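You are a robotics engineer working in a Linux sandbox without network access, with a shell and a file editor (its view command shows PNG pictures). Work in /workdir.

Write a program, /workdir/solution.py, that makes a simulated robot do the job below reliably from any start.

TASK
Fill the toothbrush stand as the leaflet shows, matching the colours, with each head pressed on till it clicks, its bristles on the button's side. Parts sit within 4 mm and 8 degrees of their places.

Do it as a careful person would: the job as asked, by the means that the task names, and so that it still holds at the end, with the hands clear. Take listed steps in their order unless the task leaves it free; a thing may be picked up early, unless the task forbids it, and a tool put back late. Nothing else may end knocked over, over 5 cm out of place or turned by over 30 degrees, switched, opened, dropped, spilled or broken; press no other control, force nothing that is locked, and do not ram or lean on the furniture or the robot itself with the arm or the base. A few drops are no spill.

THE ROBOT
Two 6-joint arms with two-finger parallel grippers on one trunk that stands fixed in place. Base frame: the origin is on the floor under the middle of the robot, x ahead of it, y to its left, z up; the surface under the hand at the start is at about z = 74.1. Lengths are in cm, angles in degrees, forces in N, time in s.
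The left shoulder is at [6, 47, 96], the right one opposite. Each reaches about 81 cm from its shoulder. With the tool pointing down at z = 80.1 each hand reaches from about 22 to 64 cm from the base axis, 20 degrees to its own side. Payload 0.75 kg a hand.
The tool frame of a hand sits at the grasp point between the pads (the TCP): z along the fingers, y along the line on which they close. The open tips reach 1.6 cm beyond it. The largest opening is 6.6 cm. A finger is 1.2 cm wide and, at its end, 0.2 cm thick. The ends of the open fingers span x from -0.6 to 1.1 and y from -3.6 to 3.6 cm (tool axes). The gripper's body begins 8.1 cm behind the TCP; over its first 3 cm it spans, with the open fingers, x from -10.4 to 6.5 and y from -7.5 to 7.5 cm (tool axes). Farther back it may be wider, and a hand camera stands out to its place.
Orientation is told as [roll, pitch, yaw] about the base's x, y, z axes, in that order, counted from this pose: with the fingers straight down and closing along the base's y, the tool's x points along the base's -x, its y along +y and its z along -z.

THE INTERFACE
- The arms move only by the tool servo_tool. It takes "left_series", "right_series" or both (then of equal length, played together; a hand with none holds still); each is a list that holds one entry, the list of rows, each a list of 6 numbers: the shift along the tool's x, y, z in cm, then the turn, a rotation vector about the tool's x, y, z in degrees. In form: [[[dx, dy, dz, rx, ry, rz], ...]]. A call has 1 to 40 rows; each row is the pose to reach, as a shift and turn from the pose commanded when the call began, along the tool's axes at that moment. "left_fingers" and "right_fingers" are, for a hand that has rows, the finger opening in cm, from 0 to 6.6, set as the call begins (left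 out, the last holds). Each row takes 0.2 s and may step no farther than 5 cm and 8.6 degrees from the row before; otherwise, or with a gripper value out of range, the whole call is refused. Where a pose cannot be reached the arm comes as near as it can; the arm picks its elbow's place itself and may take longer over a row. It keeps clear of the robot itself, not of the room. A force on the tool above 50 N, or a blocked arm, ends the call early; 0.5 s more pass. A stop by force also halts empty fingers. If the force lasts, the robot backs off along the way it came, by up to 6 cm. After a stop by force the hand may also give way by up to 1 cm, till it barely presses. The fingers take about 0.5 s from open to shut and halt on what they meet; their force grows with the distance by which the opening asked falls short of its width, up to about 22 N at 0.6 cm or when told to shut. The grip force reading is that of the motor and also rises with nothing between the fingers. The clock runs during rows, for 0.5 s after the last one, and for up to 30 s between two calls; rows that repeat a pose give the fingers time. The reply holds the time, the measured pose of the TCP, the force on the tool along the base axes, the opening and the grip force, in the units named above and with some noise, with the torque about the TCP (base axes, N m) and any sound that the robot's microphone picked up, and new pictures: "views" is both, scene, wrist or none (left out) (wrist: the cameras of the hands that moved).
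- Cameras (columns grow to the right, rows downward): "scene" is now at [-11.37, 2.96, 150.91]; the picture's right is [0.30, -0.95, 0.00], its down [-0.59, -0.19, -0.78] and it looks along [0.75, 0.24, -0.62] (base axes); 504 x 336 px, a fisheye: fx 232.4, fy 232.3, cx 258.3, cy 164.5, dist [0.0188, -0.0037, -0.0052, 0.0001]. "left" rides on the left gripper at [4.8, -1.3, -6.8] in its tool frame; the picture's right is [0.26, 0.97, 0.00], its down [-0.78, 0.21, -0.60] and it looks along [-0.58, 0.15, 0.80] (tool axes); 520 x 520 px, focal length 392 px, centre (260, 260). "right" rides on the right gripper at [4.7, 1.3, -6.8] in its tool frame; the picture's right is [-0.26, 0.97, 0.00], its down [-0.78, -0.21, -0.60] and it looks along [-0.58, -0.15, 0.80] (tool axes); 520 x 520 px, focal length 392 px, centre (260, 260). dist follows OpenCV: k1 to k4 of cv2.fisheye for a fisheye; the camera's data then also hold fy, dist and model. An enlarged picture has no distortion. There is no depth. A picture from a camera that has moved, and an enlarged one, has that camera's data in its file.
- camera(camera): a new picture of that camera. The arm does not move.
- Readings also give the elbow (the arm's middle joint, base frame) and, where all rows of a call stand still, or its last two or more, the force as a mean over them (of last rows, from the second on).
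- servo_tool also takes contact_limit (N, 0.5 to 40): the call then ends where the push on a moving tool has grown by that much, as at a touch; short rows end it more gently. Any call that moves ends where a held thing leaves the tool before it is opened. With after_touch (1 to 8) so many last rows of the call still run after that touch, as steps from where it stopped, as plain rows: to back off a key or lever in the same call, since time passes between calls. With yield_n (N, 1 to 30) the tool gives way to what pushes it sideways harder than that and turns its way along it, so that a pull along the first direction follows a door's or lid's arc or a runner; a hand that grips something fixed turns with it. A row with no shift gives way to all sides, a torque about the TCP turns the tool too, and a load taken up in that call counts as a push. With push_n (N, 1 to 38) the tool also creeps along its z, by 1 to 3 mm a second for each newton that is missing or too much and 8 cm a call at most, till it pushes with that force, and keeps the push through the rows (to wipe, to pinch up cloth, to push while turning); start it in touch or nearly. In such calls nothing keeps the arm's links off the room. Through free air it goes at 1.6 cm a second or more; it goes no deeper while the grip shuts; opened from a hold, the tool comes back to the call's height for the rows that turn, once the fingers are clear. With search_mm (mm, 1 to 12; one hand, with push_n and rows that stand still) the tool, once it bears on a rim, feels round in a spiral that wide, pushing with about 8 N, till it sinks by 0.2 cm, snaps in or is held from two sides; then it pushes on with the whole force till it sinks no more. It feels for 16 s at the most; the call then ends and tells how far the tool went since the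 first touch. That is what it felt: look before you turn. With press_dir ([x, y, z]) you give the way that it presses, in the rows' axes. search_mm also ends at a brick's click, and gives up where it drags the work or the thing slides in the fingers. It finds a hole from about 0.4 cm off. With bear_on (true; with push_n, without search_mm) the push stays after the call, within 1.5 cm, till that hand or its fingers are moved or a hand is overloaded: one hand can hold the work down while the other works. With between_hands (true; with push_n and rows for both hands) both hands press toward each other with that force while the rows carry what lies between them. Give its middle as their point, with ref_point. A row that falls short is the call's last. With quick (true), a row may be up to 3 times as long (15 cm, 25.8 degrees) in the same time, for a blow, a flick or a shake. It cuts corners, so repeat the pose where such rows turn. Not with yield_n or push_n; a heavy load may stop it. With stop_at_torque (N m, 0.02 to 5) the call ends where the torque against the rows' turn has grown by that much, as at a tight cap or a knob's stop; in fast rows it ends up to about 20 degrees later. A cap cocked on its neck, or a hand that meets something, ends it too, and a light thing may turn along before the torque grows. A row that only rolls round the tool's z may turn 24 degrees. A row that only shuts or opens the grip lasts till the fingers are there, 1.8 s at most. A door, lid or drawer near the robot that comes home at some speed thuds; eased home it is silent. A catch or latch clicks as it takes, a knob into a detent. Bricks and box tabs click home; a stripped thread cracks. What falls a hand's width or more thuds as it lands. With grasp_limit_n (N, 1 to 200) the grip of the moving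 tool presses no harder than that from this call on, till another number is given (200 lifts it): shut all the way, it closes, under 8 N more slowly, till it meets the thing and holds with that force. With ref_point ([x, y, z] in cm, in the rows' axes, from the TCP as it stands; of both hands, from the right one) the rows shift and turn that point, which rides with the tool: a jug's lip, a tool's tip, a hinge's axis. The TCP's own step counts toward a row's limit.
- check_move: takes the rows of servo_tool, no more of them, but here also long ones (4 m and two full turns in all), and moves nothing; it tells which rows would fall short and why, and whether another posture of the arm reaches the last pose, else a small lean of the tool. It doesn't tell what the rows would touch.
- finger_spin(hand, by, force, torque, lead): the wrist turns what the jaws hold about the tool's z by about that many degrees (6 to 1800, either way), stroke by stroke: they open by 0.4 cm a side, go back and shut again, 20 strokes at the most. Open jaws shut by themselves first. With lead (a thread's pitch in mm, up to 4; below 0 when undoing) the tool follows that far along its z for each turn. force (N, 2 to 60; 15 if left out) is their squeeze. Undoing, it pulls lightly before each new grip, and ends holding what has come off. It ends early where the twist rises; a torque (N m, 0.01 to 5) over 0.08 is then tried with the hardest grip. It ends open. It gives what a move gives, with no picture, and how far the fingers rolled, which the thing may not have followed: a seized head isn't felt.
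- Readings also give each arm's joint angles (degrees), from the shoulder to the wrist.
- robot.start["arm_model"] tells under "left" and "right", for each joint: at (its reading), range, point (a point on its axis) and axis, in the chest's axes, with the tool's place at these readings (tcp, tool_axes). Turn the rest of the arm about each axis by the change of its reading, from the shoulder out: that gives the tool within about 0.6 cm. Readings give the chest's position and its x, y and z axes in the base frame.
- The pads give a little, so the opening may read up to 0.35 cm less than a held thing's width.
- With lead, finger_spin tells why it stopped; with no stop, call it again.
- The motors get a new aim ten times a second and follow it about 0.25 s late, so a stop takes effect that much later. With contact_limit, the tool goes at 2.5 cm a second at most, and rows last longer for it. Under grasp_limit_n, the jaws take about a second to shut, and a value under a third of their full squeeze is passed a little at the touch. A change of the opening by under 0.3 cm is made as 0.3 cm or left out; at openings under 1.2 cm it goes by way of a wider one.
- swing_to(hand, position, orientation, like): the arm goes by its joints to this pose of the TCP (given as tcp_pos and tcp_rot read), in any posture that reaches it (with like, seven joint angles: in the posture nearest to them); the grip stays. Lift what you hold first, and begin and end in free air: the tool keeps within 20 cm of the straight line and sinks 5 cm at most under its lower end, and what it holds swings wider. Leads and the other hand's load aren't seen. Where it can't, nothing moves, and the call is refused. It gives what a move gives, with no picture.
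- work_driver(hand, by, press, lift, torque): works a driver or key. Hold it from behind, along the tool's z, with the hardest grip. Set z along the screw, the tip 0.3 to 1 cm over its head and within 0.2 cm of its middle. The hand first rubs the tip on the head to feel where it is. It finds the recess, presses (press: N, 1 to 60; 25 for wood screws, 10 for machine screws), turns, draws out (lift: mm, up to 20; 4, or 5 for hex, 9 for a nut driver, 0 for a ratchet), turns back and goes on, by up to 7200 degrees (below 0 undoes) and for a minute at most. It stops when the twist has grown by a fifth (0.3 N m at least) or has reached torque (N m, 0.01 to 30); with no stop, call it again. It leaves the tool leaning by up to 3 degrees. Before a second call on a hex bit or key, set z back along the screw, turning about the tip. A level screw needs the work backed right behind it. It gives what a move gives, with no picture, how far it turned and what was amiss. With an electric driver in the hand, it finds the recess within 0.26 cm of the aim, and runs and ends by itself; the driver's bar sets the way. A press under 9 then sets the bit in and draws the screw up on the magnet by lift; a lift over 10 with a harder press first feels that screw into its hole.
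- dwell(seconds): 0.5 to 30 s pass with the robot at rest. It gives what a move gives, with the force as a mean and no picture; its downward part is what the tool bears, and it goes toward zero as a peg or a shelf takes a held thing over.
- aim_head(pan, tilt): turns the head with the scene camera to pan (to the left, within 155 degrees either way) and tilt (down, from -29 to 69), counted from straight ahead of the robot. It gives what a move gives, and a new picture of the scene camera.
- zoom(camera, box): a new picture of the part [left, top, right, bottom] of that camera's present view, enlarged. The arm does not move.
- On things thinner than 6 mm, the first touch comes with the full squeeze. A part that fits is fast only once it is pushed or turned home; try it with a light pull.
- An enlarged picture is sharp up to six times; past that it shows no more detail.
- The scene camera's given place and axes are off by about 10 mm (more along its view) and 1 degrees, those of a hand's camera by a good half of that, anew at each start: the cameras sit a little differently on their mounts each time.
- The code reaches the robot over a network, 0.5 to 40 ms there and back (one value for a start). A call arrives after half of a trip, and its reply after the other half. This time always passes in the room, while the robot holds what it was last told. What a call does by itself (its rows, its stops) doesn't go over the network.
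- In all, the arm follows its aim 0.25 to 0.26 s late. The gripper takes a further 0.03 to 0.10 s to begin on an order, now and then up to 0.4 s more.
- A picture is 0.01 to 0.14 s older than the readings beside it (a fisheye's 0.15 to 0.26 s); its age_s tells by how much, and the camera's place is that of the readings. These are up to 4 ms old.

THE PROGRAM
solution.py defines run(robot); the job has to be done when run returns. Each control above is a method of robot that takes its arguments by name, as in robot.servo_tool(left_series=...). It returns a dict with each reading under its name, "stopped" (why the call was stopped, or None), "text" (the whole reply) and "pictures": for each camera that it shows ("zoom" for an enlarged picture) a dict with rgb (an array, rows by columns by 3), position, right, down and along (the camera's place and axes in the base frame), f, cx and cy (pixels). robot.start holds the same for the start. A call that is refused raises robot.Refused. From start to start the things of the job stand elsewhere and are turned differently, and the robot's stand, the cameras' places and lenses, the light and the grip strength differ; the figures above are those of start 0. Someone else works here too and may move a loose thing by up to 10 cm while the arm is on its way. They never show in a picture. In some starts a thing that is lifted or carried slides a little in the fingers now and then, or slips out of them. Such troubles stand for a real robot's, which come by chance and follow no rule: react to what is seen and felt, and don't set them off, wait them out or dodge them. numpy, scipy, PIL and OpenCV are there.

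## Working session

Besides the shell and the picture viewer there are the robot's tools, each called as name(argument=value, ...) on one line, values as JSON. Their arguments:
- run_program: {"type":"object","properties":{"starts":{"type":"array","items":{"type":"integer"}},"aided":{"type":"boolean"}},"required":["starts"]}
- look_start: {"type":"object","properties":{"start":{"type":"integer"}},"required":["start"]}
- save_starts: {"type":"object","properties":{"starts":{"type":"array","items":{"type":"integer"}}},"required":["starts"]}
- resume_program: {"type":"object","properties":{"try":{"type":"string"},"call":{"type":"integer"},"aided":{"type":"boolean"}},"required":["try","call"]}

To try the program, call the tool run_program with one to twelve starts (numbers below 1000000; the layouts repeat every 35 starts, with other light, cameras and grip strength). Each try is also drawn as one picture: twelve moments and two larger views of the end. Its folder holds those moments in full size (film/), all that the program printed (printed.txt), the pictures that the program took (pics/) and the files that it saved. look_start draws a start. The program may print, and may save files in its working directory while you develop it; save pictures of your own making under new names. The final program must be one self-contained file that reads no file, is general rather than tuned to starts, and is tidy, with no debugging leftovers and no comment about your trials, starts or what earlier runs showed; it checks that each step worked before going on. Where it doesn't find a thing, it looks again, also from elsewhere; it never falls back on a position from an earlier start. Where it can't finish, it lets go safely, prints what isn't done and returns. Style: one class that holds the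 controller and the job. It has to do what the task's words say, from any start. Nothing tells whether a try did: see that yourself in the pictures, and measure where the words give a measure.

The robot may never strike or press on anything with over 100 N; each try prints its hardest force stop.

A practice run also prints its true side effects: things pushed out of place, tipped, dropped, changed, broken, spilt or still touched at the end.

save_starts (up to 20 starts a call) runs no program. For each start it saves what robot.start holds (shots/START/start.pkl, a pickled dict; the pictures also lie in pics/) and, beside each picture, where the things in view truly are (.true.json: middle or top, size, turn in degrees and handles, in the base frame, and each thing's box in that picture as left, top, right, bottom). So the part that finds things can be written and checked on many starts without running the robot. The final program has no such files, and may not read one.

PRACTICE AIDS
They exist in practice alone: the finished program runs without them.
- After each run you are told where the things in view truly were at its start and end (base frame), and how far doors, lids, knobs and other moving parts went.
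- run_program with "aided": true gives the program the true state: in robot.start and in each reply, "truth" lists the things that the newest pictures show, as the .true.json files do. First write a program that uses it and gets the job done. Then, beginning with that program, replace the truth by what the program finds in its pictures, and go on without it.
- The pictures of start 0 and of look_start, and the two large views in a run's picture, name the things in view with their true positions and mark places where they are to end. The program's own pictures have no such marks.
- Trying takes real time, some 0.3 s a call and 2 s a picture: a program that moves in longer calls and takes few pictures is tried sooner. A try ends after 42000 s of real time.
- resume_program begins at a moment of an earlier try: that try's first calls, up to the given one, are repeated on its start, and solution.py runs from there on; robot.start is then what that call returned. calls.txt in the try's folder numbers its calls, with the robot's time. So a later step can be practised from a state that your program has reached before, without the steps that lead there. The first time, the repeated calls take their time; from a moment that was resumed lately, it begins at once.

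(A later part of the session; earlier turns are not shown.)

```bash
cd /workdir; cat src/f_find.py
```

```text
    # ------------------------------------------------------------------------ finding the parts

    def list_parts(self, views):
        """The parts in the leaflet's order; the dots on the stand's front give each brush its colour."""
        tints, votes = ('blue', 'pink', 'green', 'yellow'), np.zeros((4, 4))
        for hole, view in itertools.product(range(4), views):
            across = HOLES[hole, Y] + np.linspace(-0.6, 0.6, 5)
            dot = self.on_stand(grid([STAND_X[0] - 0.05], across, np.linspace(-2, -0.7, 5)))
            rgb, shown = sample(view.colours, project(view, dot)), in_sight(view, dot, self.screens + view.robot, 2)
            votes[hole] += [likeness(rgb, tint) @ shown for tint in tints]
        order = max(itertools.permutations(range(4)), key=lambda order: votes[range(4), order].sum())
        wanted = [(kind, None, 4 + n) for n, kind in enumerate(('tube', 'floss', 'timer', 'mug'))]
        wanted += [(kind, tints[order[hole]], hole) for kind in ('handle', 'ring') for hole in range(4)]
        wanted += [(kind, None, None) for kind in ('head', 'cover') for _ in range(4)]
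        self.parts = [Record(kind=kind, tint=tint, hole=hole, name=f'{tint} {kind}' if tint else kind,
                             shape=make_shape(kind, tint, self.size), pose=None, place=LOOSE, done=False,
                             failures=0, searches=0, ends_sure=0.0)
                      for kind, tint, hole in wanted]

    def fit(self, part, guess, views, spread, pivot=None):
        """Fits a part in those of the views that show it best and from the most different sides."""
        blockers = self.screens + self.part_solids([part])
        if len(views) > 6:
            axis = apply(guess, np.outer(np.linspace(0.1, 1, 5), UP * part.shape.height))
            eyes = np.array([view.pose[:3, 3] for view in views]) - axis[2]
            worth = np.array([view.f * in_sight(view, axis, blockers + view.robot, 10).mean() ** 2
                              for view in views]) / norm(eyes, axis=1).clip(25)
            chosen = []
            for _ in range(6):
                best = worth.argmax()
                chosen.append(views[best])
                worth *= ramp(angle_between(eyes, eyes[best]), -15, 35)
                worth[best] = -1
            views = chosen
        fit = fit_part(part.shape, guess, views, blockers, np.array(spread, float), pivot)
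        fit.match = fit.edges * fit.colours ** 0.5
        fit.quality = fit.match * ramp(fit.seen, 0, 0.8 if len(views) <= 3 else 3)
        fit.found = fit.match > 0.235 and fit.quality > 0.19
        return fit

    def colour_map(self, colour, views):
        """A function that gives, for a height, how well the views agree on that colour over the table."""
        known, layers, maps = [p for p in self.parts if p.pose is not None], [], {}
        for view in views:
            small = view.colours[::2, ::2]
            lattice = np.stack(np.meshgrid(*(np.arange(5, n, 10) for n in view.rgb.shape[1::-1])), -1)
            floor = at_height(view, lattice.reshape(-1, 2), self.mat_top + 8)
            free = ~hidden(view.robot, view.pose[:3, 3], floor, 0.1).reshape(lattice.shape[:2])
            free = cv2.resize(free.astype(np.float32), small.shape[1::-1])
            for part in known:
                pixels = project(view, apply(part.pose, part.shape.corners * (1.12, 1.12, 1)))
                if np.abs(pixels).max() < 5000:
                    cv2.fillConvexPoly(free, cv2.convexHull((pixels / 2).round().astype(np.int32)), 0)
            layers.append(np.dstack([likeness(small, colour) * free, free]) * (1 if view.arm else 2))

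        def at(height):
            height = round(height / CELL) * CELL
            if height not in maps:
                total, cells = 0, np.array([[CELL, 0, AREA[0, X]], [0, CELL, AREA[0, Y]], [0, 0, height], [0, 0, 1]])
                counts = np.round((AREA[1] - AREA[0]) / CELL).astype(int)
                index = np.dstack([*np.indices(counts), np.ones(counts)])
                for view, layer in zip(views, layers):
                    pixels = project(view, index @ cells[:3].T).astype(np.float32) / 2
                    total = total + cv2.remap(layer, pixels.clip(-9, 9999), None, cv2.INTER_LINEAR)
                maps[height] = total[..., 0] / (total[..., 1] + 1)
            return maps[height]
        return at

    def guesses(self, part, views):
        """Resting poses of a part that put its telltale colour where the views show that colour, best first."""
        colour, marks, radius = TELLTALES[part.kind]
        level, found = self.colour_map(part.tint if colour == 'tint' else colour, views), []
        marks, soft = self.size * np.insert(np.array(marks, float), Y, 0, axis=1), 0.55 * radius / CELL
        taken, floors = self.screens + self.part_solids([part]), (self.table_top, self.mat_top, self.stand[Z, 3])
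        for rest, floor in itertools.product(ways_to_rest(part.shape), floors):
            score, favour = 0, 1.2 if rest[Z, Z] > 0.9 else 1
            for x, y, z in apply(rest, marks):
                layer, to_foot = level(floor + z), np.c_[np.eye(2), [-y / CELL, -x / CELL]]
                score = score + cv2.warpAffine(layer, to_foot, layer.shape[::-1]) ** 0.5
            score = (score / len(marks)) ** 2
            score = blur(score, soft) - 0.5 * blur(score, 3 * soft)
            peaks = (score > max(0.03, 0.4 * score.max())) & (score == cv2.dilate(score, np.ones((7, 7))))
            for cell in np.argwhere(peaks):
                found.append((score[tuple(cell)] * favour, shift(*(AREA[0] + CELL * cell), floor) @ rest, floor))
        poses = []
        for _, pose, floor in sorted(found, key=lambda entry: -entry[0])[:300]:
            axis = apply(pose, np.outer((0.2, 0.5, 0.8), UP * part.shape.height))
            borne = floor < self.stand[Z, 3] or gap(self.screens[:1], axis[1:2] * (1, 1, 0) + floor * UP, 1)[0] < 0.5
            if borne and gap(taken, axis, 3).min() > 0.4 * min(part.shape.radius, part.shape.height / 3):
                poses.append(pose)
        return poses

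    def detect(self, part, views):
        """The best fit of a part anywhere on the table, or in the seat that it was being brought to, or None."""
        poses, best, tried = self.guesses(part, views), None, []
        if part.place.hole is not None:
            poses.insert(0, part.place.pose)
        middle = UP * part.shape.height / 2
        for pose in poses:
            if any(norm(apply(pose, middle) - apply(old, middle)) < 1.3 and norm(untwist(inv(old) @ pose)[3:]) < 35
                   for old in tried):
                continue
            tried.append(pose)
            lean = 25 if part.kind == 'ring' else 9
            fit = self.fit(part, pose, views, (0.4, 0.4, 0.5, lean, lean, 15))
            if best is None or fit.quality > best.quality:
                best = fit
            if len(tried) >= (4 if best.quality > 0.48 else 14 if best.quality > 0.37 else 30):
                break
        return best if best and best.quality > 0.04 else None

    def detect_missing(self, views):
        """Looks for every part whose place isn't known."""
        missing = sorted((p for p in self.parts if p.pose is None), key=lambda p: list(TELLTALES).index(p.kind))
        for part in missing:
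            if self.seated(part.place.hole, part.kind):
                part.place = LOOSE
            fit = self.detect(part, views)
            part.pose = fit.pose if fit else None
        for part in missing:
            if part.pose is not None:
                self.tell_front(part, views, 0)
                self.tell_lean(part, views)
                fit = self.fit(part, part.pose, views, (0.15, 0.15, 0.15, 3, 3, 5))
                part.pose, part.ends_sure = fit.pose, 0.0
                self.tell_ends(part, views)
                if not fit.found:
                    part.pose = None
                elif part.place.hole is not None:
                    self.note_seat(part)

    def askew(self, part, off):
        """By how much a part is turned against its place, so far as that matters for its kind."""
        return norm(untwist(off)[3:]) if part.kind in KEYED else angle_between(off[:3, 2], UP)

    def sits_right(self, part):
        off = inv(part.place.pose) @ part.pose
        return norm(off[:3, 3]) < 0.35 and self.askew(part, off) < 6.5

    def note_seat(self, part):
        """Notes whether a part has got into the seat that it was brought to.  A head counts only once it is pressed."""
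        if self.sits_right(part) and part.kind != 'head':
            part.hole, part.done = part.place.hole, True
        elif norm(part.pose[:3, 3] - part.place.pose[:3, 3]) > part.place.depth + 0.5:
            part.place = LOOSE

    def same_heading(self, part, pose):
        """Whether a part that isn't round would look much the same with the heading of that pose."""
        period = KEYED[part.kind]
        return abs((bearing((inv(part.pose) @ pose)[:3, X]) + period / 2) % period - period / 2) < 6

    def tell_front(self, part, views, margin=12):
        """Tries all headings of a part that isn't round.  Tells whether another one fits better by that margin."""
        play = 0.01 if part.kind == 'handle' else 0.15
        fits = [self.fit(part, part.pose @ turn(Z, heading), views, (play, play, play, 10 * play, 10 * play, 8))
                for heading in np.arange(0, KEYED.get(part.kind, 0), 22.5)]
        alike = [fit for fit in fits if fit is fits[0] or self.same_heading(part, fit.pose)]
        best = max(fits, key=lambda fit: fit.evidence, default=None)
        if best is None or best.evidence <= max(fit.evidence for fit in alike) + margin:
            return False
        part.pose = best.pose
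        return True

    def foot_evidence(self, part, pose, views):
        """What speaks for a cover's cuff, or a timer's reddish sand, being at the foot of this pose."""
        if part.kind == 'cover':
            return self.fit(part, pose, views, (0.3, 0.3, 0.3, 3, 3, 5)).quality
        bulbs, blockers = apply(pose, np.outer((2.1, 5.9), self.size * UP)), self.screens + self.part_solids([part])
        return sum(np.log(sample(blur(view.colours, 2), project(view, bulbs))[0] + 10) @ (1, -0.55, -0.45)
                   for view in views if in_sight(view, bulbs, blockers + view.robot, 3, 0.2).all())

    def turned_over(self, part):
        return part.pose @ shift(part.shape.height * UP) @ turn(X, 180)

    def tell_ends(self, part, views):
        """Weighs up which way round a cover or timer lies.  Tells whether its pose had to be turned over."""
        if part.kind not in ('cover', 'timer') or self.stands(part):
            return False
        turned = self.turned_over(part)
        sure = part.ends_sure + self.foot_evidence(part, part.pose, views) - self.foot_evidence(part, turned, views)
        part.pose, part.ends_sure = turned if sure < 0 else part.pose, abs(sure)
        return sure < 0

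    def tell_lean(self, part, views):
        """Tries all ways in which a ring may lean, since from afar they look much alike."""
        if part.kind == 'ring':
            self.measure(part, views, rivals=shift(self.middle(part)) @ LEANS @ shift(0, 0, -part.shape.height / 2))
```

```bash
cd /workdir; cat tools/ev.py; cat src/z_dev.py; cat src/zz_timer.py; cat tools/rv.py; ls runs/045_start647 runs/045_start647/pics | head -80
```

```text
import sys; sys.path.insert(0,'/workdir/tools')
from rv import *
def yaw(P): return np.degrees(np.arctan2(P[1,0],P[0,0]))
def events(runs,kind,first=True):
    """measure events; tag: rest (untouched), held, set (after put)"""
    for d in runs:
        touched=set()
        for e in store(d):
            if e.what!='measure': continue
            p=e.state['parts'][e.part]; held=any(a['load']==e.part for a in e.state['arms'])
            if held: touched.add(e.part)
            e.tag='held' if held else 'set' if e.part in touched else 'rest'; e.d=d; e.id='%s/%d'%(d.split('start')[-1],e.n)
            if p['kind']==kind or kind is None: yield e
def R(n): return sorted(glob.glob('/workdir/runs/%03d_start*'%n),key=lambda s:int(s.split('start')[-1]))


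import pickle, time, traceback, os
np.set_printoptions(precision=2, suppress=True, linewidth=200)
class Dev(StandFiller):
    def __init__(s, robot):
        if robot.start['time_s']>0: robot.start['pictures']={k:dict(right=(1,0,0),down=(0,1,0),along=(0,0,1),position=(0,0,0)) for k in('left','right','scene')}
        super().__init__(robot); s.log = []; s.store = []; s.t0=time.time(); s.out=open('dev.txt','w'); s.tr=[]
        s.rec('start', {}, robot.start)
    def say(s,*a): print('#%d %.0fs'%(len(s.log)-1,s.readings['time_s']),*a,file=s.out,flush=True)
    def rec(s, name, kw, r):
        d = {k: v for k, v in r.items() if k != 'pictures'}
        d['pictures'] = {k: {a: b for a, b in v.items() if a != 'rgb'} for k, v in r.get('pictures', {}).items()}
        s.log.append((name, kw, d, time.time()))
        if name not in ('zoom','camera'): s.tr=[]
        s.tr+=r.get('truth') or []
    def call(s, control, **kw):
        if time.time()-s.t0>6000 or len(s.log)>4500: raise KeyboardInterrupt('CAP')
        r = super().call(control, **kw); s.rec(control, kw, r)
        extra = [t for t in r['text'].split('\n') if not t.startswith(('time_s', 'left_', 'right_', 'chest', 'head ', 'stops so far', 'left joints', 'right joints'))]
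        if extra and control not in ('zoom', 'camera','aim_head'): s.say(control, extra)
        return r
    def photo(s, arm=None, box=None):
        v = super().photo(arm, box); v.n = len(s.log) - 1; return v
    def panorama(s):
        v = super().panorama(); v.file = 'pano%d.jpg' % v.n; cv2.imwrite(v.file, v.rgb[..., ::-1],[1,97,cv2.IMWRITE_JPEG_SAMPLING_FACTOR,cv2.IMWRITE_JPEG_SAMPLING_FACTOR_444]); return v
    def slim(s, v):
        if not hasattr(v,'slim'): v.slim=Record(**{k: (x.name if k == 'arm' and x else x) for k, x in vars(v).items() if k in ('f','centre','pose','told','joints','robot','arm','n','file','sight')})
        return v.slim
    def save(s): pickle.dump(s.log, open('log.pkl', 'wb')); pickle.dump(s.store, open('store.pkl', 'wb'))
    def state(s):
        d={k:v for k,v in vars(s).items() if k not in ('robot','log','store','t0','out','tr','cur','fits','arms','parts','readings')}
        d['arms']=[{k:(next(i for i,p in enumerate(s.parts) if p is v) if k=='load' and v else v) for k,v in vars(a).items()} for a in s.arms]
        d['parts']=[{k:v for k,v in vars(p).items() if k!='shape'} for p in s.parts]; d['readings']={k:v for k,v in s.readings.items() if k not in('pictures','truth')}
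        return d
    def keep(s,what,views=(),**more): s.store.append(Record(what=what,n=len(s.log)-1,state=s.state(),views=[s.slim(v) for v in views],truth=list(s.tr),**more))
    def index(s,part): return next(i for i,p in enumerate(s.parts) if p is part)
    def fmt(s,P): return '%s tilt %.1f yaw %.0f'%(P[:3,3],angle_between(P[:3,2],UP),np.degrees(np.arctan2(P[1,0],P[0,0])))
    def fit(s,*a):
        f=super().fit(*a); s.fits=getattr(s,'fits',[])[-9:]+[f]; return f
    def measure(s,part,views,*a,**k):
        s.keep('measure',views,part=s.index(part),args=a); P=part.pose; s.fits=[]; ok=super().measure(part,views,*a,**k)
        f=next((f for f in s.fits if f.pose is part.pose),None) or max(s.fits,key=lambda f:f.quality); s.store[-1].fit=f if ok else None
        s.say('  measure',part.name,len(views),'d' if ok else 'NONE',untwist(inv(P)@f.pose),'e%.2f c%.2f s%.1f'%(f.edges,f.colours,f.seen))
        return ok
    def tell_ends(s,part,views):
        r=super().tell_ends(part,views)
        if part.ends_sure and not s.stands(part): s.say('  ends',part.name,r,'%.2f'%part.ends_sure)
        return r
    def tell_front(s,part,views,*a):
        P=part.pose; r=super().tell_front(part,views,*a)
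        if r and not a: s.say('  FRONT',part.name,untwist(inv(P)@part.pose))
        return r
    def detect_missing(s,views):
        s.keep('detect',views); m=[p for p in s.parts if p.pose is None]; super().detect_missing(views)
        s.say('detect',len(views),'views:','; '.join('%s %s'%(p.name,'MISSING' if p.pose is None else s.fmt(p.pose)+' DONE'*p.done if len(m)<9 else '') for p in m if len(m)<9 or p.pose is None))
    def carry(s,m):
        s.keep('carry'); s.cur=m.part; s.say('CARRY' if m.roll is None else 'CARRY ROLL',m.part.name,m.arm.name,'cost %.1f'%m.cost,'grip h%.1f tilt %.0f'%(m.grip[2,3],angle_between(-m.grip[:3,2],UP)),'from',s.fmt(m.part.pose)); super().carry(m)
    def recover(s,arm): s.say('TROUBLE',traceback.format_exc().split('\n')[-2]); super().recover(arm)
    def glide(s,arm,*stops,**kw):
        r=super().glide(arm,*stops,**kw); who=traceback.extract_stack()[-2].name
        if who=='lift': s.say('    lift',s.tool(arm)[:3,3]-s.p0,r[arm.name+'_force'])
        if who in('hover','lower','press'):
            P=s.tool(arm)@arm.hold; s.say('   ',who,P[:3,3]-s.place.pose[:3,3],untwist(inv(s.place.pose)@P)[3:].round(1),r[arm.name+'_force'])
        return r
    def creep(s,arm,goal,*a,**k):
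        r=super().creep(arm,goal,*a,**k); s.say('    creep',untwist(inv(goal)@s.tool(arm)),r[arm.name+'_force']); return r
    def shut_fingers(s,arm,f):
        super().shut_fingers(arm,f); s.p0=s.tool(arm)[:3,3]; s.say('  width %.2f'%(s.width(arm)/s.size),f,s.readings[arm.name+'_gripper_force'])
    def put(s,arm,place,**k): s.place=place; s.keep('put'); s.say(' put',place.hole,s.fmt(place.pose)); super().put(arm,place,**k)
    def check_place(s,part):
        place=part.place
        try: super().check_place(part)
        finally:
            if place.hole is not None: s.say(' SITS',part.name,part.done,None if part.pose is None else untwist(inv(place.pose)@part.pose))

def restore(s,d):
    vars(s).update({k:v for k,v in d.items() if k not in('arms','parts','readings')}); s.readings=dict(d['readings']); shapes={}
    for p in d['parts']:
        if (p['kind'],p['tint']) not in shapes: shapes[p['kind'],p['tint']]=make_shape(p['kind'],p['tint'],s.size)
    s.parts=[Record(**{'searches':0,**p},shape=shapes[p['kind'],p['tint']]) for p in d['parts']]
    for a,b in zip(s.arms,d['arms']):
        vars(a).update(b); a.load=None if a.load is None else s.parts[a.load]
    return s

def run(robot):
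    d = Job(robot)
    try: d.work()
    except BaseException: d.say(traceback.format_exc()); print(traceback.format_exc()[-300:])
    finally: d.keep('end'); d.say('cpu %.0f real %.0f'%(time.process_time(),time.time()-d.t0)); d.save()

class Job(Dev):
    def resume(s,d,what,n):
        r0=dict(s.readings); restore(s,[e for e in pickle.load(open('/workdir/runs/%s/store.pkl'%d,'rb')) if e.what==what and e.n==n][0].state); s.readings.update(r0)
    def work(s):
        s.get_ready(); part=[p for p in s.parts if p.kind=='timer'][0]; s.keep('ready')
        grips=s.grips(part)[0]; costs=s.pick_costs(part); rng=np.random.default_rng(1)
        for k in range(3):
            c=costs+rng.uniform(0,3*k,costs.shape); i=np.unravel_index(c.argmin(),c.shape)
            if not np.isfinite(c.min()): break
            arm,grip=s.arms[i[0]],grips[i[1:]]
            with suppress(RuntimeError):
                s.park(s.other(arm)); s.travel(arm,s.joints_for(arm,part.pose@grip@shift(0,0,-s.way_out(part,grip))),s.opening_for(part)); s.measure(part,s.close_ups(part))
        for arm in s.arms: s.park(arm)
"""rv.py rundir n [n ...]: the views of the measurements at those calls with the fitted outline"""
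import sys; sys.path.insert(0,'/workdir/tools')
from data import *
exec(open('/workdir/src/z_dev.py').read())
START=pickle.load(open('/workdir/shots/0/start.pkl','rb'))
@functools.lru_cache(3)
def store(d): return pickle.load(open(d+'/store.pkl','rb'))
def rundir(d): return d if '/' in d else '/workdir/runs/%03d_start%s'%(int(d.split('_')[0]),d.split('_')[1])
@functools.lru_cache(None)
def names(d): return [l[0] for l in pickle.load(open(d+'/log.pkl','rb'))]
def revive(d,e):
    s=restore(StandFiller(Record(start=START)),e.state); V=[]; s.white.setdefault('zoom',s.white.get('scene'))
    for v in e.views:
        v=fat(d,Record(**vars(v))); v.source='zoom' if names(d)[v.n]=='zoom' else v.arm; v.arm={a.name:a for a in s.arms}.get(v.arm); V.append(s.develop(v))
    return s,V
def pics(d,e,size=300,pad=1.5):
    s,V=revive(d,e); p=s.parts[e.part]; f=getattr(e,'fit',None); P=f.pose if f else p.pose; ims=[]
    for v in V:
        pts=[(outline(q.shape,P if q is p else q.pose,v,s.screens+s.part_solids([q])).pixels,(0,255,0) if q is p else (255,0,0)) for q in s.parts if q.pose is not None and norm(q.pose[:2,3]-P[:2,3])<2]
        if v.arm and norm(v.pose[:3,3]-P[:3,3])<22:
            im=cv2.resize(v.rgb,(size,size),interpolation=cv2.INTER_AREA); k=size/v.rgb.shape[0]
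            for u,c in pts:
                for q in (u+.5)*k: im[int(q[1]),int(q[0])]=c
            im=im[::-1,::-1].copy()
        else: im=crop(v,apply(P,grid((-2,2),(-2,2),(-1,p.shape.height+1))),size,pad,pts,'%d %s %s'%(e.n,p.name,'' if f else 'NONE')); im=im[::-1,::-1] if v.arm else im
        ims.append(im)
    return ims+[np.zeros((size,size,3),np.uint8)]*(-len(ims)%3)
if __name__=='__main__':
    ims=[]
    for a in sys.argv[1:]:
        if '_' in a: d=rundir(a)
        else: ims+=pics(d,[e for e in store(d) if e.n==int(a) and e.what=='measure'][0],260,1.15)
    sheet(ims,6)
runs/045_start647:
calls.txt
dev.txt
film
film.png
log.pkl
pano7.jpg
pics
printed.txt
solution.py
store.pkl

runs/045_start647/pics:
000_left.json
000_left.png
000_right.json
000_right.png
000_scene.json
000_scene.png
007_scene.json
007_scene.png
009_zoom.json
009_zoom.png
010_zoom.json
010_zoom.png
011_zoom.json
011_zoom.png
012_zoom.json
012_zoom.png
013_zoom.json
013_zoom.png
014_zoom.json
014_zoom.png
015_zoom.json
015_zoom.png
016_zoom.json
016_zoom.png
017_zoom.json
017_zoom.png
020_left.json
020_left.png
022_left.json
022_left.png
025_left.json
025_left.png
027_left.json
027_left.png
030_left.json
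030_left.png
032_left.json
032_left.png
035_left.json
035_left.png
038_left.json
038_left.png
040_left.json
040_left.png
043_left.json
043_left.png
045_left.json
045_left.png
049_right.json
049_right.png
052_right.json
052_right.png
054_right.json
054_right.png
057_right.json
057_right.png
059_right.json
059_right.png
062_right.json
062_right.png
065_right.json
065_right.png
067_right.json
067_right.png
070_right.json
070_right.png
072_right.json
```

```bash
cd /workdir; cat src/b_shapes.py; cat src/e_look.py
```

```text
# ---------------------------------------------------------------------------- the things

# x, y and radius of the stand's holes: the front row, then the back row, each from the left.
HOLES = np.array([[-2.95, 9.6, 1.54], [-2.95, 3.2, 1.54], [-2.95, -3.2, 1.54], [-2.95, -9.6, 1.54],
                  [2.95, 9.6, 1.69], [2.95, 3.2, 1.93], [2.95, -3.2, 1.53], [2.95, -9.6, 2.53]])
STAND_X, STAND_Y, STAND_HEIGHT, HOLE_DEPTH, MAT_THICKNESS = (-6.0, 6.5), (-13.25, 13.25), 2.7, 2.18, 0.8
TABLE_HEIGHT, MAT_COLOUR = 74.1, np.array([0.97, 0.988, 1.042])


def hole_rims(grow=0.0):
    """32 points round each hole of a stand of unit size."""
    return (HOLES[:, None] * (1, 1, 0) + (HOLES[:, None, 2:] + grow) * circle(32)).reshape(-1, 3)


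# Each kind of part at unit size, as turned bodies.  A body lists, from its foot up, a height, a
# radius (or half-widths along x and y) and the colour up to the next entry.
SIDEWAYS = turn(Y, -90)
BODIES = {
    'tube': [(np.eye(4), [(0, 0, 'red'), (0, 1.5, 'red'), (0.15, 1.59, 'red'), (2.4, 1.59, 'red'), (2.4, 1.49, 'white'),
                          (4.5, (1.46, 1.58), 'white'), (8.5, (1.06, 1.86), 'white'), (10.5, (0.68, 2.04), 'white'),
                          (11.8, (0.26, 2.16), 'white'), (12.8, (0.08, 2.21), 'white'), (12.8, 0, None)])],
    'floss': [(np.eye(4), [(0, 0, 'teal'), (0, 1.79, 'teal'), (0.05, 1.83, 'teal'), (3.5, 1.83, 'white'),
                           (4.53, 1.83, 'white'), (4.77, 1.52, 'white'), (4.77, 0, None)])],
    'timer': [(np.eye(4), [(0, 0, 'purple'), (0, 1.34, 'purple'), (0.08, 1.42, 'purple'), (1.1, 1.42, 'purple'),
                           (1.1, 1.28, 'glass'), (6.9, 1.28, 'purple'), (6.9, 1.42, 'purple'), (7.92, 1.42, 'purple'),
                           (8.0, 1.34, 'purple'), (8.0, 0, None)])],
    'mug': [(np.eye(4), [(0, 0, 'orange'), (0, 2.33, 'orange'), (0.15, 2.39, 'orange'), (2.2, 2.39, 'orange'),
                         (7.5, 2.76, 'orange'), (7.5, 2.55, 'orange'), (0.4, 2.2, 'orange'), (0.4, 0, None)])],
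    'handle': [(np.eye(4), [(0, 0, 'tint'), (0, 1.26, 'tint'), (0.2, 1.445, 'tint'), (10.6, 1.445, 'tint'),
                            (10.6, 1.18, 'white'), (11.6, 1.18, 'white'), (12.0, 0.95, 'white'), (12.0, 0.52, 'white'),
                            (12.8, 0.52, 'white'), (12.96, 0.4, 'white'), (12.96, 0.21, 'metal'), (14.6, 0.21, 'metal'),
                            (14.8, 0.12, 'metal'), (14.8, 0, None)]),
               (shift(0, 0, 8.78) @ SIDEWAYS, [(1.45, 0, 'button'), (1.45, 0.53, 'button'), (1.48, 0.53, 'button'),
                                               (1.48, 0, None)])],
    'ring': [(np.eye(4), [(0.45, 0.56, 'tint'), (0, 0.56, 'tint'), (0, 0.89, 'tint'), (0.89, 0.89, 'tint'),
                          (0.89, 0.56, 'tint'), (0.45, 0.56, None)])],
    'head': [(np.eye(4), [(0, 0, 'white'), (0, 0.75, 'white'), (0.87, 0.75, 'white'), (4.9, 0.37, 'white'),
                          (5.8, 0.39, 'white'), (5.8, 0, None)]),
             (shift(0, 0, 6.22) @ SIDEWAYS, [(-0.325, 0, 'white'), (-0.325, 0.59, 'white'), (0.18, 0.59, 'white'),
                                             (0.18, 0.555, 'bristle'), (0.94, 0.555, 'bristle'), (0.94, 0, None)])],
    'cover': [(np.eye(4), [(0.8, 1.27, 'cuff'), (0, 1.27, 'cuff'), (0, 1.48, 'cuff'), (0.79, 1.48, 'clear'),
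                           (0.84, 1.45, 'clear'), (9.4, 1.45, 'clear'), (9.6, 1.3, 'clear'), (9.6, 0, None)])],
}
SPLIT_HEIGHTS = {'handle': (10.6, 12.0, 12.96), 'tube': (2.4,)}

# The colour by which a kind is looked for, places (x, z) inside that colour, and the radius of its patch.
TELLTALES = {'handle': ('tint', [(0, 1.5), (0, 5), (0, 9)], 1.4), 'mug': ('orange', [(0, 2), (0, 5.5)], 2.4),
             'timer': ('purple', [(0, 0.6), (0, 7.4)], 1.2), 'floss': ('teal', [(0, 1.3)], 1.6),
             'tube': ('red', [(0, 0.8)], 1.4), 'head': ('bristle', [(-0.6, 6.24)], 0.5),
             'cover': ('haze', [(0, 1.2), (0, 3.6), (0, 6), (0, 8.4)], 1.4), 'ring': ('tint', [(0, 0.45)], 0.9)}


def turned_body(pose, sections, size):
    """The mesh of a turned body: its rings of corners, its edges and points of its surface."""
    rings = np.array([size * apply(pose, circle(32) * np.r_[np.broadcast_to(r, 2) + 1e-3, 0] + z * UP)
                      for z, r, _ in sections])
    onward, colours = np.roll(rings, -1, 1), [colour for _, _, colour in sections]
    middles = (rings + onward) / 2
    normals = unit(np.cross(onward[:-1] - rings[1:], onward[1:] - rings[:-1]))
    slopes, edges, faces = unit(np.diff(middles, axis=0)), [], []
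    for i, band in enumerate(np.diff(rings, axis=0)):
        count = int(norm(band[0]) / 0.3) + 1
        for share in (np.arange(count) + 0.5) / count:
            edges.append((rings[i] + share * band, band / count, onward[i] - rings[i], np.roll(normals[i], 1, 0),
                          normals[i], [colours[i]] * 32, [colours[i]] * 32))
            area = norm(band, axis=1) / count * norm((onward - rings)[i:i + 2].mean(0), axis=1)
            faces.append((middles[i] + share * (middles[i + 1] - middles[i]), normals[i], area, [colours[i]] * 32))
        if i:
            edges.append((middles[i], onward[i] - rings[i], slopes[i - 1] + slopes[i], normals[i - 1], normals[i],
                          [colours[i - 1]] * 32, [colours[i]] * 32))
    return rings, edges, faces


def make_shape(kind, tint, size, squash=np.eye(4)):
    """What the program knows of a part: its edges and surface to see it, solids and balls to keep it clear."""
    edges, faces, solids, corners = [], [], [], []
    for pose, sections in BODIES[kind]:
        sections = [(z, r, tint if colour == 'tint' else colour) for z, r, colour in sections]
        rings, more_edges, more_faces = turned_body(squash @ pose, sections, size)
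        heights = [z for z, _, _ in sections]
        cuts = [heights.index(z) + 1 for z in SPLIT_HEIGHTS.get(kind, ()) if z in heights]
        solids += [solid(*piece[:, ::2]) for piece in np.split(rings, cuts)]
        edges, faces, corners = edges + more_edges, faces + more_faces, corners + list(rings[:, ::2])
    edges = joined(edges, 'at', 'along', 'across', 'normal', 'next_normal', 'colour', 'next_colour')
    edges.convex = ((edges.next_normal - edges.normal) * edges.across).sum(1) > 0
    crease = edges.convex & (angle_between(edges.normal, edges.next_normal) > 60)
    edges.seam = (crease & np.isin(edges.colour, ('white', 'bristle'))) | (edges.colour != edges.next_colour)
    faces, corners = joined(faces, 'at', 'normal', 'area', 'colour'), np.vstack(corners)
    height, radii = corners[:, Z].max(), norm(faces.at[:, :2], axis=1)
    balls = [(*apply(turn(Z, angle), [radii[np.abs(faces.at[:, Z] - max(z, 0)) < 1].max() - 0.3, 0, z]), 0.3)
             for z in np.r_[-1.5, np.linspace(0.3, height - 0.3, int(height / 2) + 2)] for angle in range(0, 360, 45)]
    return Record(kind=kind, height=height, radius=radii.max(), edges=edges, faces=faces, corners=corners,
                  solids=solids, balls=np.array(balls))


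def lowered(shape, poses):
    """The poses, shifted up or down till the part touches the level z = 0."""
    return shift(0, 0, -apply(poses, shape.corners)[..., Z].min(-1)) @ poses


def ways_to_rest(shape):
    """The poses in which a part stands or lies on the level z = 0, in all headings."""
    headings = turn(Z, np.arange(0, 360, 15))
    standing = {'head': headings[::2], 'tube': headings[:12:2]}.get(shape.kind, headings[:1])
    lean = {'tube': 97, 'mug': 87, 'head': 92}.get(shape.kind, 90)
    lying = [headings @ turn(Y, lean) @ turn(Z, roll) for roll in ((-60, 60) if shape.kind == 'head' else (0,))]
    poses = np.concatenate([standing, lying[0][:12:2]] if shape.kind == 'ring' else [standing, *lying])
    return lowered(shape, poses)


# The turn after which a kind that isn't round looks the same again.
KEYED = {'tube': 180, 'handle': 360, 'head': 360}
# How each kind is gripped: the opening to come with, the least and greatest width between the pads and, best
# first, the styles of grip: the fingertips' height on the part and the place (x, z) on the pads that meets its axis.
GRIPS = {'tube': (5.0, (1.5, 3.8), [(2.8, 0.1, 0.5), (2.5, 0.4, 0.9)]),
         'floss': (5.0, (3.2, 3.9), [(2.5, 0.4, 0.8), (2.9, 0.4, 0.9)]),
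         'timer': (4.2, (2.2, 3.1), [(3.4, 0.1, 0.4), (4.2, 0.4, 0.9), (5.9, 0.2, 0.7)]),
         'mug': (7.2, (4.4, 5.7), [(4.2, 0.1, 0.3), (5.5, 0.2, 0.7)]),
         'handle': (4.2, (2.4, 3.1), [(5.2, 0.1, 0.4), (8.0, 0.1, 0.4), (5.2, 0.4, 0.9)]),
         'ring': (2.9, (1.3, 2.0), [(0.13, 0.5, 1.5)]),
         'head': (2.8, (0.7, 1.7), [(1.1, 0.1, 0.6), (2.1, 0.2, 0.8), (2.0, 0.5, 1.4)]),
         'cover': (4.3, (2.3, 3.1), [(4.0, 0.1, 0.4), (4.3, 0.4, 0.9), (7.4, 0.3, 0.8), (1.1, 0.3, 0.9)])}
# Up to what height a kind may be taken between the very tips where nothing else reaches it.
TIP_GRIPS = {'tube': 5.0, 'floss': 3.3, 'timer': 6.6, 'mug': 6.1, 'handle': 9.0, 'ring': 0.4, 'head': 3.3, 'cover': 8.2}
# The squeeze, in N, for kinds that give in a full grip.
SQUEEZE = {'tube': 10, 'ring': 12}
HEADINGS = np.arange(0, 360, 15.0)
# How far over a place a part moves straight up or down, and how far over it it is lined up.
LIFT, HOVER = 3.0, 0.5
# What a plan is charged for setting a part down on the way.
REGRIP = 3.0
# The place of a part that is in no seat.
LOOSE = Record(depth=0.0, hole=None)
# The peg on which a new head stands, and the room round the stand that is shunned till it has been looked over.
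PEG = [solid(grid((-0.3, 0.3), (-0.3, 0.3), (0, 1)))]
UNEXPLORED = [solid(grid((-80, 80), (-90, 90), (-20, 16))), solid(grid((9, 80), (-45, 45), (-20, 30)))]
# How far a part is likely to be, and how far it may be, from where it is taken to be: along and about three axes.
PLAY = {'loose': ((0.2, 0.2, 0.2, 2.5, 2.5, 5), (0.6, 0.6, 0.6, 10, 10, 10)),
        'held': ((0.2, 0.004, 0.2, 0.5, 2.5, 3), (0.6, 0.012, 0.6, 2, 10, 10)),
        'seated': ((0.07, 0.07, 0.04, 0.3, 0.3, 2), (0.6, 0.6, 0.3, 3, 3, 10))}
# Ways in which a part may have slid in the fingers: how far along its axis, and by what angle about the pads.
SLIDES = np.vstack([grid((1, 2, 3, 4), [0]), grid((0, 1.5, 3), (-20, 20)), grid([0], (-60, -40, 40, 60))])
# Ways in which a ring may lie flat, lean on something or stand on its edge.
LEANS = np.concatenate([[np.eye(4)], turn(Z, HEADINGS[::4]) @ turn(Y, 45), turn(Z, HEADINGS[:12:3]) @ turn(Y, 90)])
STEPS = (('floss', 'timer', 'mug', 'tube'), ('handle',), ('ring',), ('head',), ('cover',))
# For what goes onto a handle: the height of its seat there, and of the top that it has to pass.
SEATS = {'ring': (11.95, 14.8), 'head': (12.98, 14.8), 'cover': (10.6, 19.8)}
# The stretch of table (least and greatest x and y) that is searched, and the width of its cells.
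AREA, CELL = np.array([[15.0, -58.0], [83.0, 58.0]]), 0.4

    # ------------------------------------------------------------------------ looking

    def photo(self, arm=None, box=None):
        """A picture of an arm's camera, or of the scene camera, with its calibrated pose."""
        name = arm.name if arm else 'scene'
        if box is None:
            source, reply = name, self.call('camera', camera=name)
        else:
            source, reply = 'zoom', self.call('zoom', camera=name, box=list(map(float, box)))
        picture = reply['pictures'][source]
        view = Record(rgb=np.array(picture['rgb'], np.uint8), f=picture['f'], told=camera_pose(picture), source=source,
                      centre=np.array([picture['cx'], picture['cy']]) - 0.5, arm=arm, joints=arm and self.joints(arm),
                      robot=TRUNK + [s for a in self.arms for s in self.arm_solids(a, camera=a is not arm)])
        return self.develop(view)

    def develop(self, view):
        """Adds a view's calibrated pose and its white-balanced colours; a clipped channel stays the strongest."""
        raw = blur(view.rgb, 0.6)
        colours = raw / self.white.get(view.source, 1)
        view.colours = np.float32(colours + ramp(raw, 225, 255) * (1.12 * colours.max(2, keepdims=True) - colours))
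        view.pose = self.view_pose(view)
        return view

    def view_pose(self, view):
        if view.arm:
            return self.correction(view.arm, view.joints) @ view.told @ view.arm.mount
        return view.told @ self.scene_mount

    def zoom_box(self, arm, points):
        """The square in a camera's picture that takes in the points, or None if they are out of view."""
        lens = arm.lens if arm else self.lens
        pose = self.tool(arm) @ arm.camera @ arm.mount if arm else camera_pose(lens) @ self.scene_mount
        seen = apply(inv(pose), points)
        flat = seen[:, :2] / np.maximum(seen[:, 2:], 0.1)
        if lens.get('model') == 'fisheye':
            flat = cv2.fisheye.distortPoints(flat[None], np.eye(3), np.array(lens['dist'], float))[0]
        pixels, frame = flat * lens['f'] + (lens['cx'], lens['cy']), np.array(np.shape(lens['rgb'])[1::-1])
        low, high = np.clip(pixels.min(0), 0, frame), np.clip(pixels.max(0), 0, frame)
        if (high - low).min() < 2:
            return None
        half = np.clip((high - low).max(), frame.max() / 6, frame.min() - 1) / 2
        middle = np.clip((low + high) / 2, half + 0.1, frame - half - 0.1)
        return np.r_[middle - half, middle + half]

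    def panorama(self):
        """A sharp picture of the whole table, pieced together from enlargements of the scene camera."""
        middle, side = np.array([self.lens['cx'], self.lens['cy'] - 10]), np.shape(self.lens['rgb'])[1] / 6
        wide = self.photo(box=np.r_[middle - (1.8 * side, side), middle + (1.8 * side, side)])
        view = Record(**{**vars(wide), 'f': 1250.0, 'centre': np.array([920.0, 500.0])})
        frame = (1840, 880)

        def spread(tile, image):
            scale = view.f / tile.f
            mapping = np.c_[scale * np.eye(2), view.centre - scale * tile.centre]
            return cv2.warpAffine(image.astype(np.float32), mapping, frame)

        rough = spread(wide, wide.rgb)
        total, weights = rough * 1e-3, np.full(frame[::-1], 1e-3, np.float32)
        for place in grid((-1.3, -0.44, 0.44, 1.3), (-0.43, 0.43)):
            tile = self.photo(box=np.r_[middle + (place - 0.5) * side, middle + (place + 0.5) * side])
            rows, columns = (ramp(np.minimum(np.arange(n), np.arange(n)[::-1]), 2, 25) for n in tile.rgb.shape[:2])
            weight, image = spread(tile, np.outer(rows, columns)), spread(tile, tile.rgb)
            usable = (weight > 0.5) & (rough[..., 1] > 30) & (np.maximum(rough, image).max(2) < 235)
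            gain = rough[usable].sum() / image[usable].sum() if usable.any() else 1
            total += image * (gain * weight[..., None])
            weights += weight
        view.rgb = np.clip(total / weights[..., None] + 0.5, 0, 255).astype(np.uint8)
        return self.develop(view)

    def viewpoints(self, arm, point, distances, count=2500):
        """Clear postures in which the hand's camera shows the point above its fingers."""
        def draw(low, high):
            return self.random.uniform(low, high, count)

        cameras = (shift(point) @ turn(Z, draw(-180, 180)) @ turn(Y, draw(125, 178)) @ shift(0, 0, -draw(*distances))
                   @ turn(Z, draw(20, 160)) @ turn(X, -17))
        joints = self.joints_for(arm, cameras @ inv(arm.camera @ arm.mount))
        joints = joints[joint_room(joints) > 6]
        return joints[self.clearance(arm, joints, hand_balls(WIDEST), self.obstacles(arm), 2.5) > 2]

    def find_stand(self):
        """Folds the arms out of the view and finds the stand with the scene camera."""
        for arm in self.arms:
            joints = self.joints(arm)
            arm.rest = np.array([-15.0, -28, 112, 0, 75, 0])
            self.sweep(arm, [np.array([joints[0], -25, 100, 0, 100, joints[5]]), arm.rest], WIDEST)
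            self.anchor(arm)
        for pan, tilt in ((0, 52), (15, 48), (-15, 48)):
            self.lens = self.call('aim_head', pan=pan, tilt=tilt)['pictures']['scene']
            self.call('dwell', seconds=0.5)
            view = self.panorama()
            _, self.stand, self.size = match_stand(view, TABLE_HEIGHT + MAT_THICKNESS + STAND_HEIGHT)
            if self.sight_stand(view, 18):
                return view
        raise RuntimeError('the stand is not to be seen')

    def against_stand(self, pose):
        """A pose as seen from the stand of unit size."""
        pose = inv(self.stand) @ pose
        pose[:3, 3] /= self.size
        return pose

    def sight_stand(self, view, reach):
        """Notes where the stand's holes put a view's camera.  Tells whether they were made out."""
        view.sight = sight_holes(view, self.against_stand(view.pose), reach)
        return view.sight is not None

    def calibrate(self, scene):
        """Finds the arms' joint offsets, the cameras' mounts and the stand's pose and size from many views."""
        stand, size, views = self.stand, self.size, [scene]
        arm_prior = [2, 2, 2, 3, 3, 3] + [0.2, 0.2, 0.2, 0.4, 0.4, 0.01] + [0.6, 0.6, 0.9, 0.4, 0.4, 0.4]
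        prior = np.array([2, 2, 2, 3, 0.04] + [1, 1, 1.5, 1, 1, 1] + arm_prior * 2)

        def misfit(x):
            values = x * prior
            self.stand, self.size = stand @ shift(values[:3]) @ turn(Z, values[3]), size * (1 + values[4])
            self.scene_mount = twist(values[5:11])
            for each, (offsets, base, mount) in zip(self.arms, values[11:].reshape(2, 3, 6)):
                each.offsets, each.base, each.mount = offsets, each.shoulder @ twist(base), twist(mount)
            misses = [untwist(inv(v.sight.pose) @ self.against_stand(self.view_pose(v))) for v in views]
            return np.concatenate([x] + [v.sight.weight @ miss for v, miss in zip(views, misses)])

        self.unknown = placed(UNEXPLORED, stand)
        estimate = np.zeros(len(prior))
        for arm in self.arms:
            options = self.viewpoints(arm, stand[:3, 3], (24, 38), 12000)
            options = options[(np.abs(options[:, [3, 5]]).max(1) < 95) & (options[:, 4] < 100)]
            weight, seen = np.array([2, 1.5, 1.5, 0.7, 1, 0.7]), 0
            for _ in range(3):
                tour = [options[self.random.integers(len(options))]]
                while len(tour) < 11 - seen:
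                    tour.append(options[norm((options[:, None] - tour) * weight, axis=2).min(1).argmax()])
                while tour:
                    self.travel(arm, tour.pop(norm(tour - self.joints(arm), axis=1).argmin()))
                    view = self.photo(arm)
                    if self.sight_stand(view, 75 if seen < 3 else 36):
                        views.append(view)
                        seen += 1
                        estimate = least_squares(misfit, estimate, max_nfev=3).x
                        misfit(estimate)
                if seen >= 9:
                    break
            else:
                raise RuntimeError(f'the {arm.name} camera does not make out the stand')
            aside = np.array([27, stand[Y, 3] / 3 - 44 * arm.sign, 109])
            arm.rest = self.joints_for(arm, shift(aside) @ turn(Z, bearing(stand[:3, 3] - aside)) @ turn(Y, 140))
            self.park(arm)
        misfit(least_squares(misfit, estimate, loss='soft_l1', f_scale=3, max_nfev=12).x)
        self.balance_white(views)
        return [self.develop(view) for view in views]

    def balance_white(self, views):
        """Takes the colour cast of each hand's camera, and that of enlarged pictures, from the grey mat."""
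        mat = self.on_stand(grid((-8.5, -10), range(-12, 13), [-STAND_HEIGHT]))
        for source in {view.source for view in views}:
            places = [(v, project(v, mat, self.view_pose(v))) for v in views if v.source == source]
            rgb = np.vstack([sample(blur(v.rgb, 2), pixels)[in_frame(v, pixels, 0)] for v, pixels in places]) + 1
            self.white[source] = np.float32(np.median(rgb / rgb.mean(1, keepdims=True), 0) / MAT_COLOUR)

    def on_stand(self, points):
        """Where points lie that are given against the stand of unit size."""
        return apply(self.stand, self.size * np.asarray(points, float))

    def find_furniture(self, scene, views):
        """Enters the stand, the mat, the table and the leaflet as things to keep clear of."""
        xs, ys = np.arange(-25, 15, 0.1), np.arange(-44, 44, 0.1)
        level = self.on_stand(grid(xs, ys, [-STAND_HEIGHT])).reshape(len(xs), len(ys), 3)
        rgb = sample(scene.colours, project(scene, level))
        change = np.log((blur(rgb, 1) + 5) / (np.median(rgb[np.abs(xs + 9) < 1][:, np.abs(ys) < 15], (0, 1)) + 5))
        mat = (change.mean(2) < 0.45) & (np.ptp(change, axis=2) < 0.16)
        along_x = mat[:, np.abs(np.abs(ys) - 23) < 8].mean(1) > 0.3
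        front, back = xs[list(middle_run(along_x, np.searchsorted(xs, -9)))]
        along_y = (mat[(xs > front) & (xs < back)].mean(0) > 0.2) | (np.abs(ys) < 25)
        right, left = ys[list(middle_run(along_y, len(ys) // 2))]
        self.mat = np.array([[front, right], [max(back, STAND_X[1]), left]])
        self.mat_top = self.stand[Z, 3] - self.size * STAND_HEIGHT
        self.table_top = self.mat_top - self.size * MAT_THICKNESS
        corners = grid(np.add(STAND_X, (1.5, -1.5)), np.add(STAND_Y, (1.5, -1.5)), (-STAND_HEIGHT, 0))
        self.screens = [solid(*self.on_stand(corners + 1.5 * circle(12)[:, None])), self.find_leaflet(views)]
        self.ground = [solid(self.on_stand(grid(*self.mat.T, (-5, -STAND_HEIGHT)))),
                       solid(grid((0, 150), (-120, 120), (50, self.table_top)))]

    def find_leaflet(self, views):
        """A solid for the leaflet on its board: the steep plane behind the stand that bears the most print."""
        points = apply(inv(self.stand), feature_points(views))
        points = points[(np.abs(points - (28, 0, 16)) < (22, 55, 18)).all(1)]
        best = np.zeros(len(points), bool)
        for a, b, c in self.random.choice(points, (300, 3)) if len(points) else ():
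            normal = unit(np.cross(b - a, c - a))
            close = np.abs((points - a) @ normal) < 0.25
            if abs(normal[X]) > 0.5 and close.sum() > best.sum():
                best = close
        if best.sum() < 40:
            return placed([solid(grid((14, 40), (-18, 18), (-5, 28)))], self.stand)[0]
        points = points[best]
        normal = np.linalg.svd(points - points.mean(0), full_matrices=False)[2][2]
        along = unit(np.cross(UP, normal))
        upward = np.cross(normal, along)
        places = np.sort((points - points.mean(0)) @ along)
        first, last = middle_run(np.r_[places[4:] - places[:-4] < 3], len(places) // 2)
        heights = np.array([-5, max(np.percentile(points[:, Z], 99) + 3, 24)]) - points[:, Z].mean()
        sides = places[first] - 1.5, places[last + 4] + 1.5
        face = points.mean(0) + grid(sides, heights / upward[Z]) @ [along, upward]
        return placed([solid(face, face * (1, 1, 0) + (3, 0, -5))], self.stand)[0]

    def survey(self, views, spots, count):
        """More pictures from each hand, chosen to show the spots that the views so far show least."""
        solids, taken = self.screens + self.part_solids(), []

        def shown(view, blockers):
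            eye = view.pose[:3, 3]
            return in_sight(view, spots, blockers, 25) * ramp(norm(spots - eye, axis=1), 75, 35)

        seen = sum(shown(view, view.robot + solids) for view in views)
        fingers = [s for side, finger in zip((-1, 1), FINGERS) for s in placed(finger, shift(0, side * WIDEST / 2, 0))]
        for arm in self.arms:
            for _ in range(count):
                need = 0.45 ** seen * (1.2 - ramp(arm.sign * spots[:, Y], -10, 10))
                options = np.vstack([self.viewpoints(arm, spot, (30, 46), 500)[:8]
                                     for spot in self.random.choice(spots, 25, p=need / need.sum())])
                lens = {'f': arm.lens['f'], 'centre': (arm.lens['cx'], arm.lens['cy']), 'rgb': arm.lens['rgb']}
                gains = [shown(Record(pose=tool @ arm.camera, **lens), placed(fingers, tool) + solids)
                         for tool in self.true(arm, options)]
                if gains:
                    best = np.argmax(np.array(gains) @ need)
                    self.travel(arm, options[best], WIDEST)
                    taken.append(self.photo(arm))
                    seen = seen + gains[best]
            self.park(arm)
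        return taken
```

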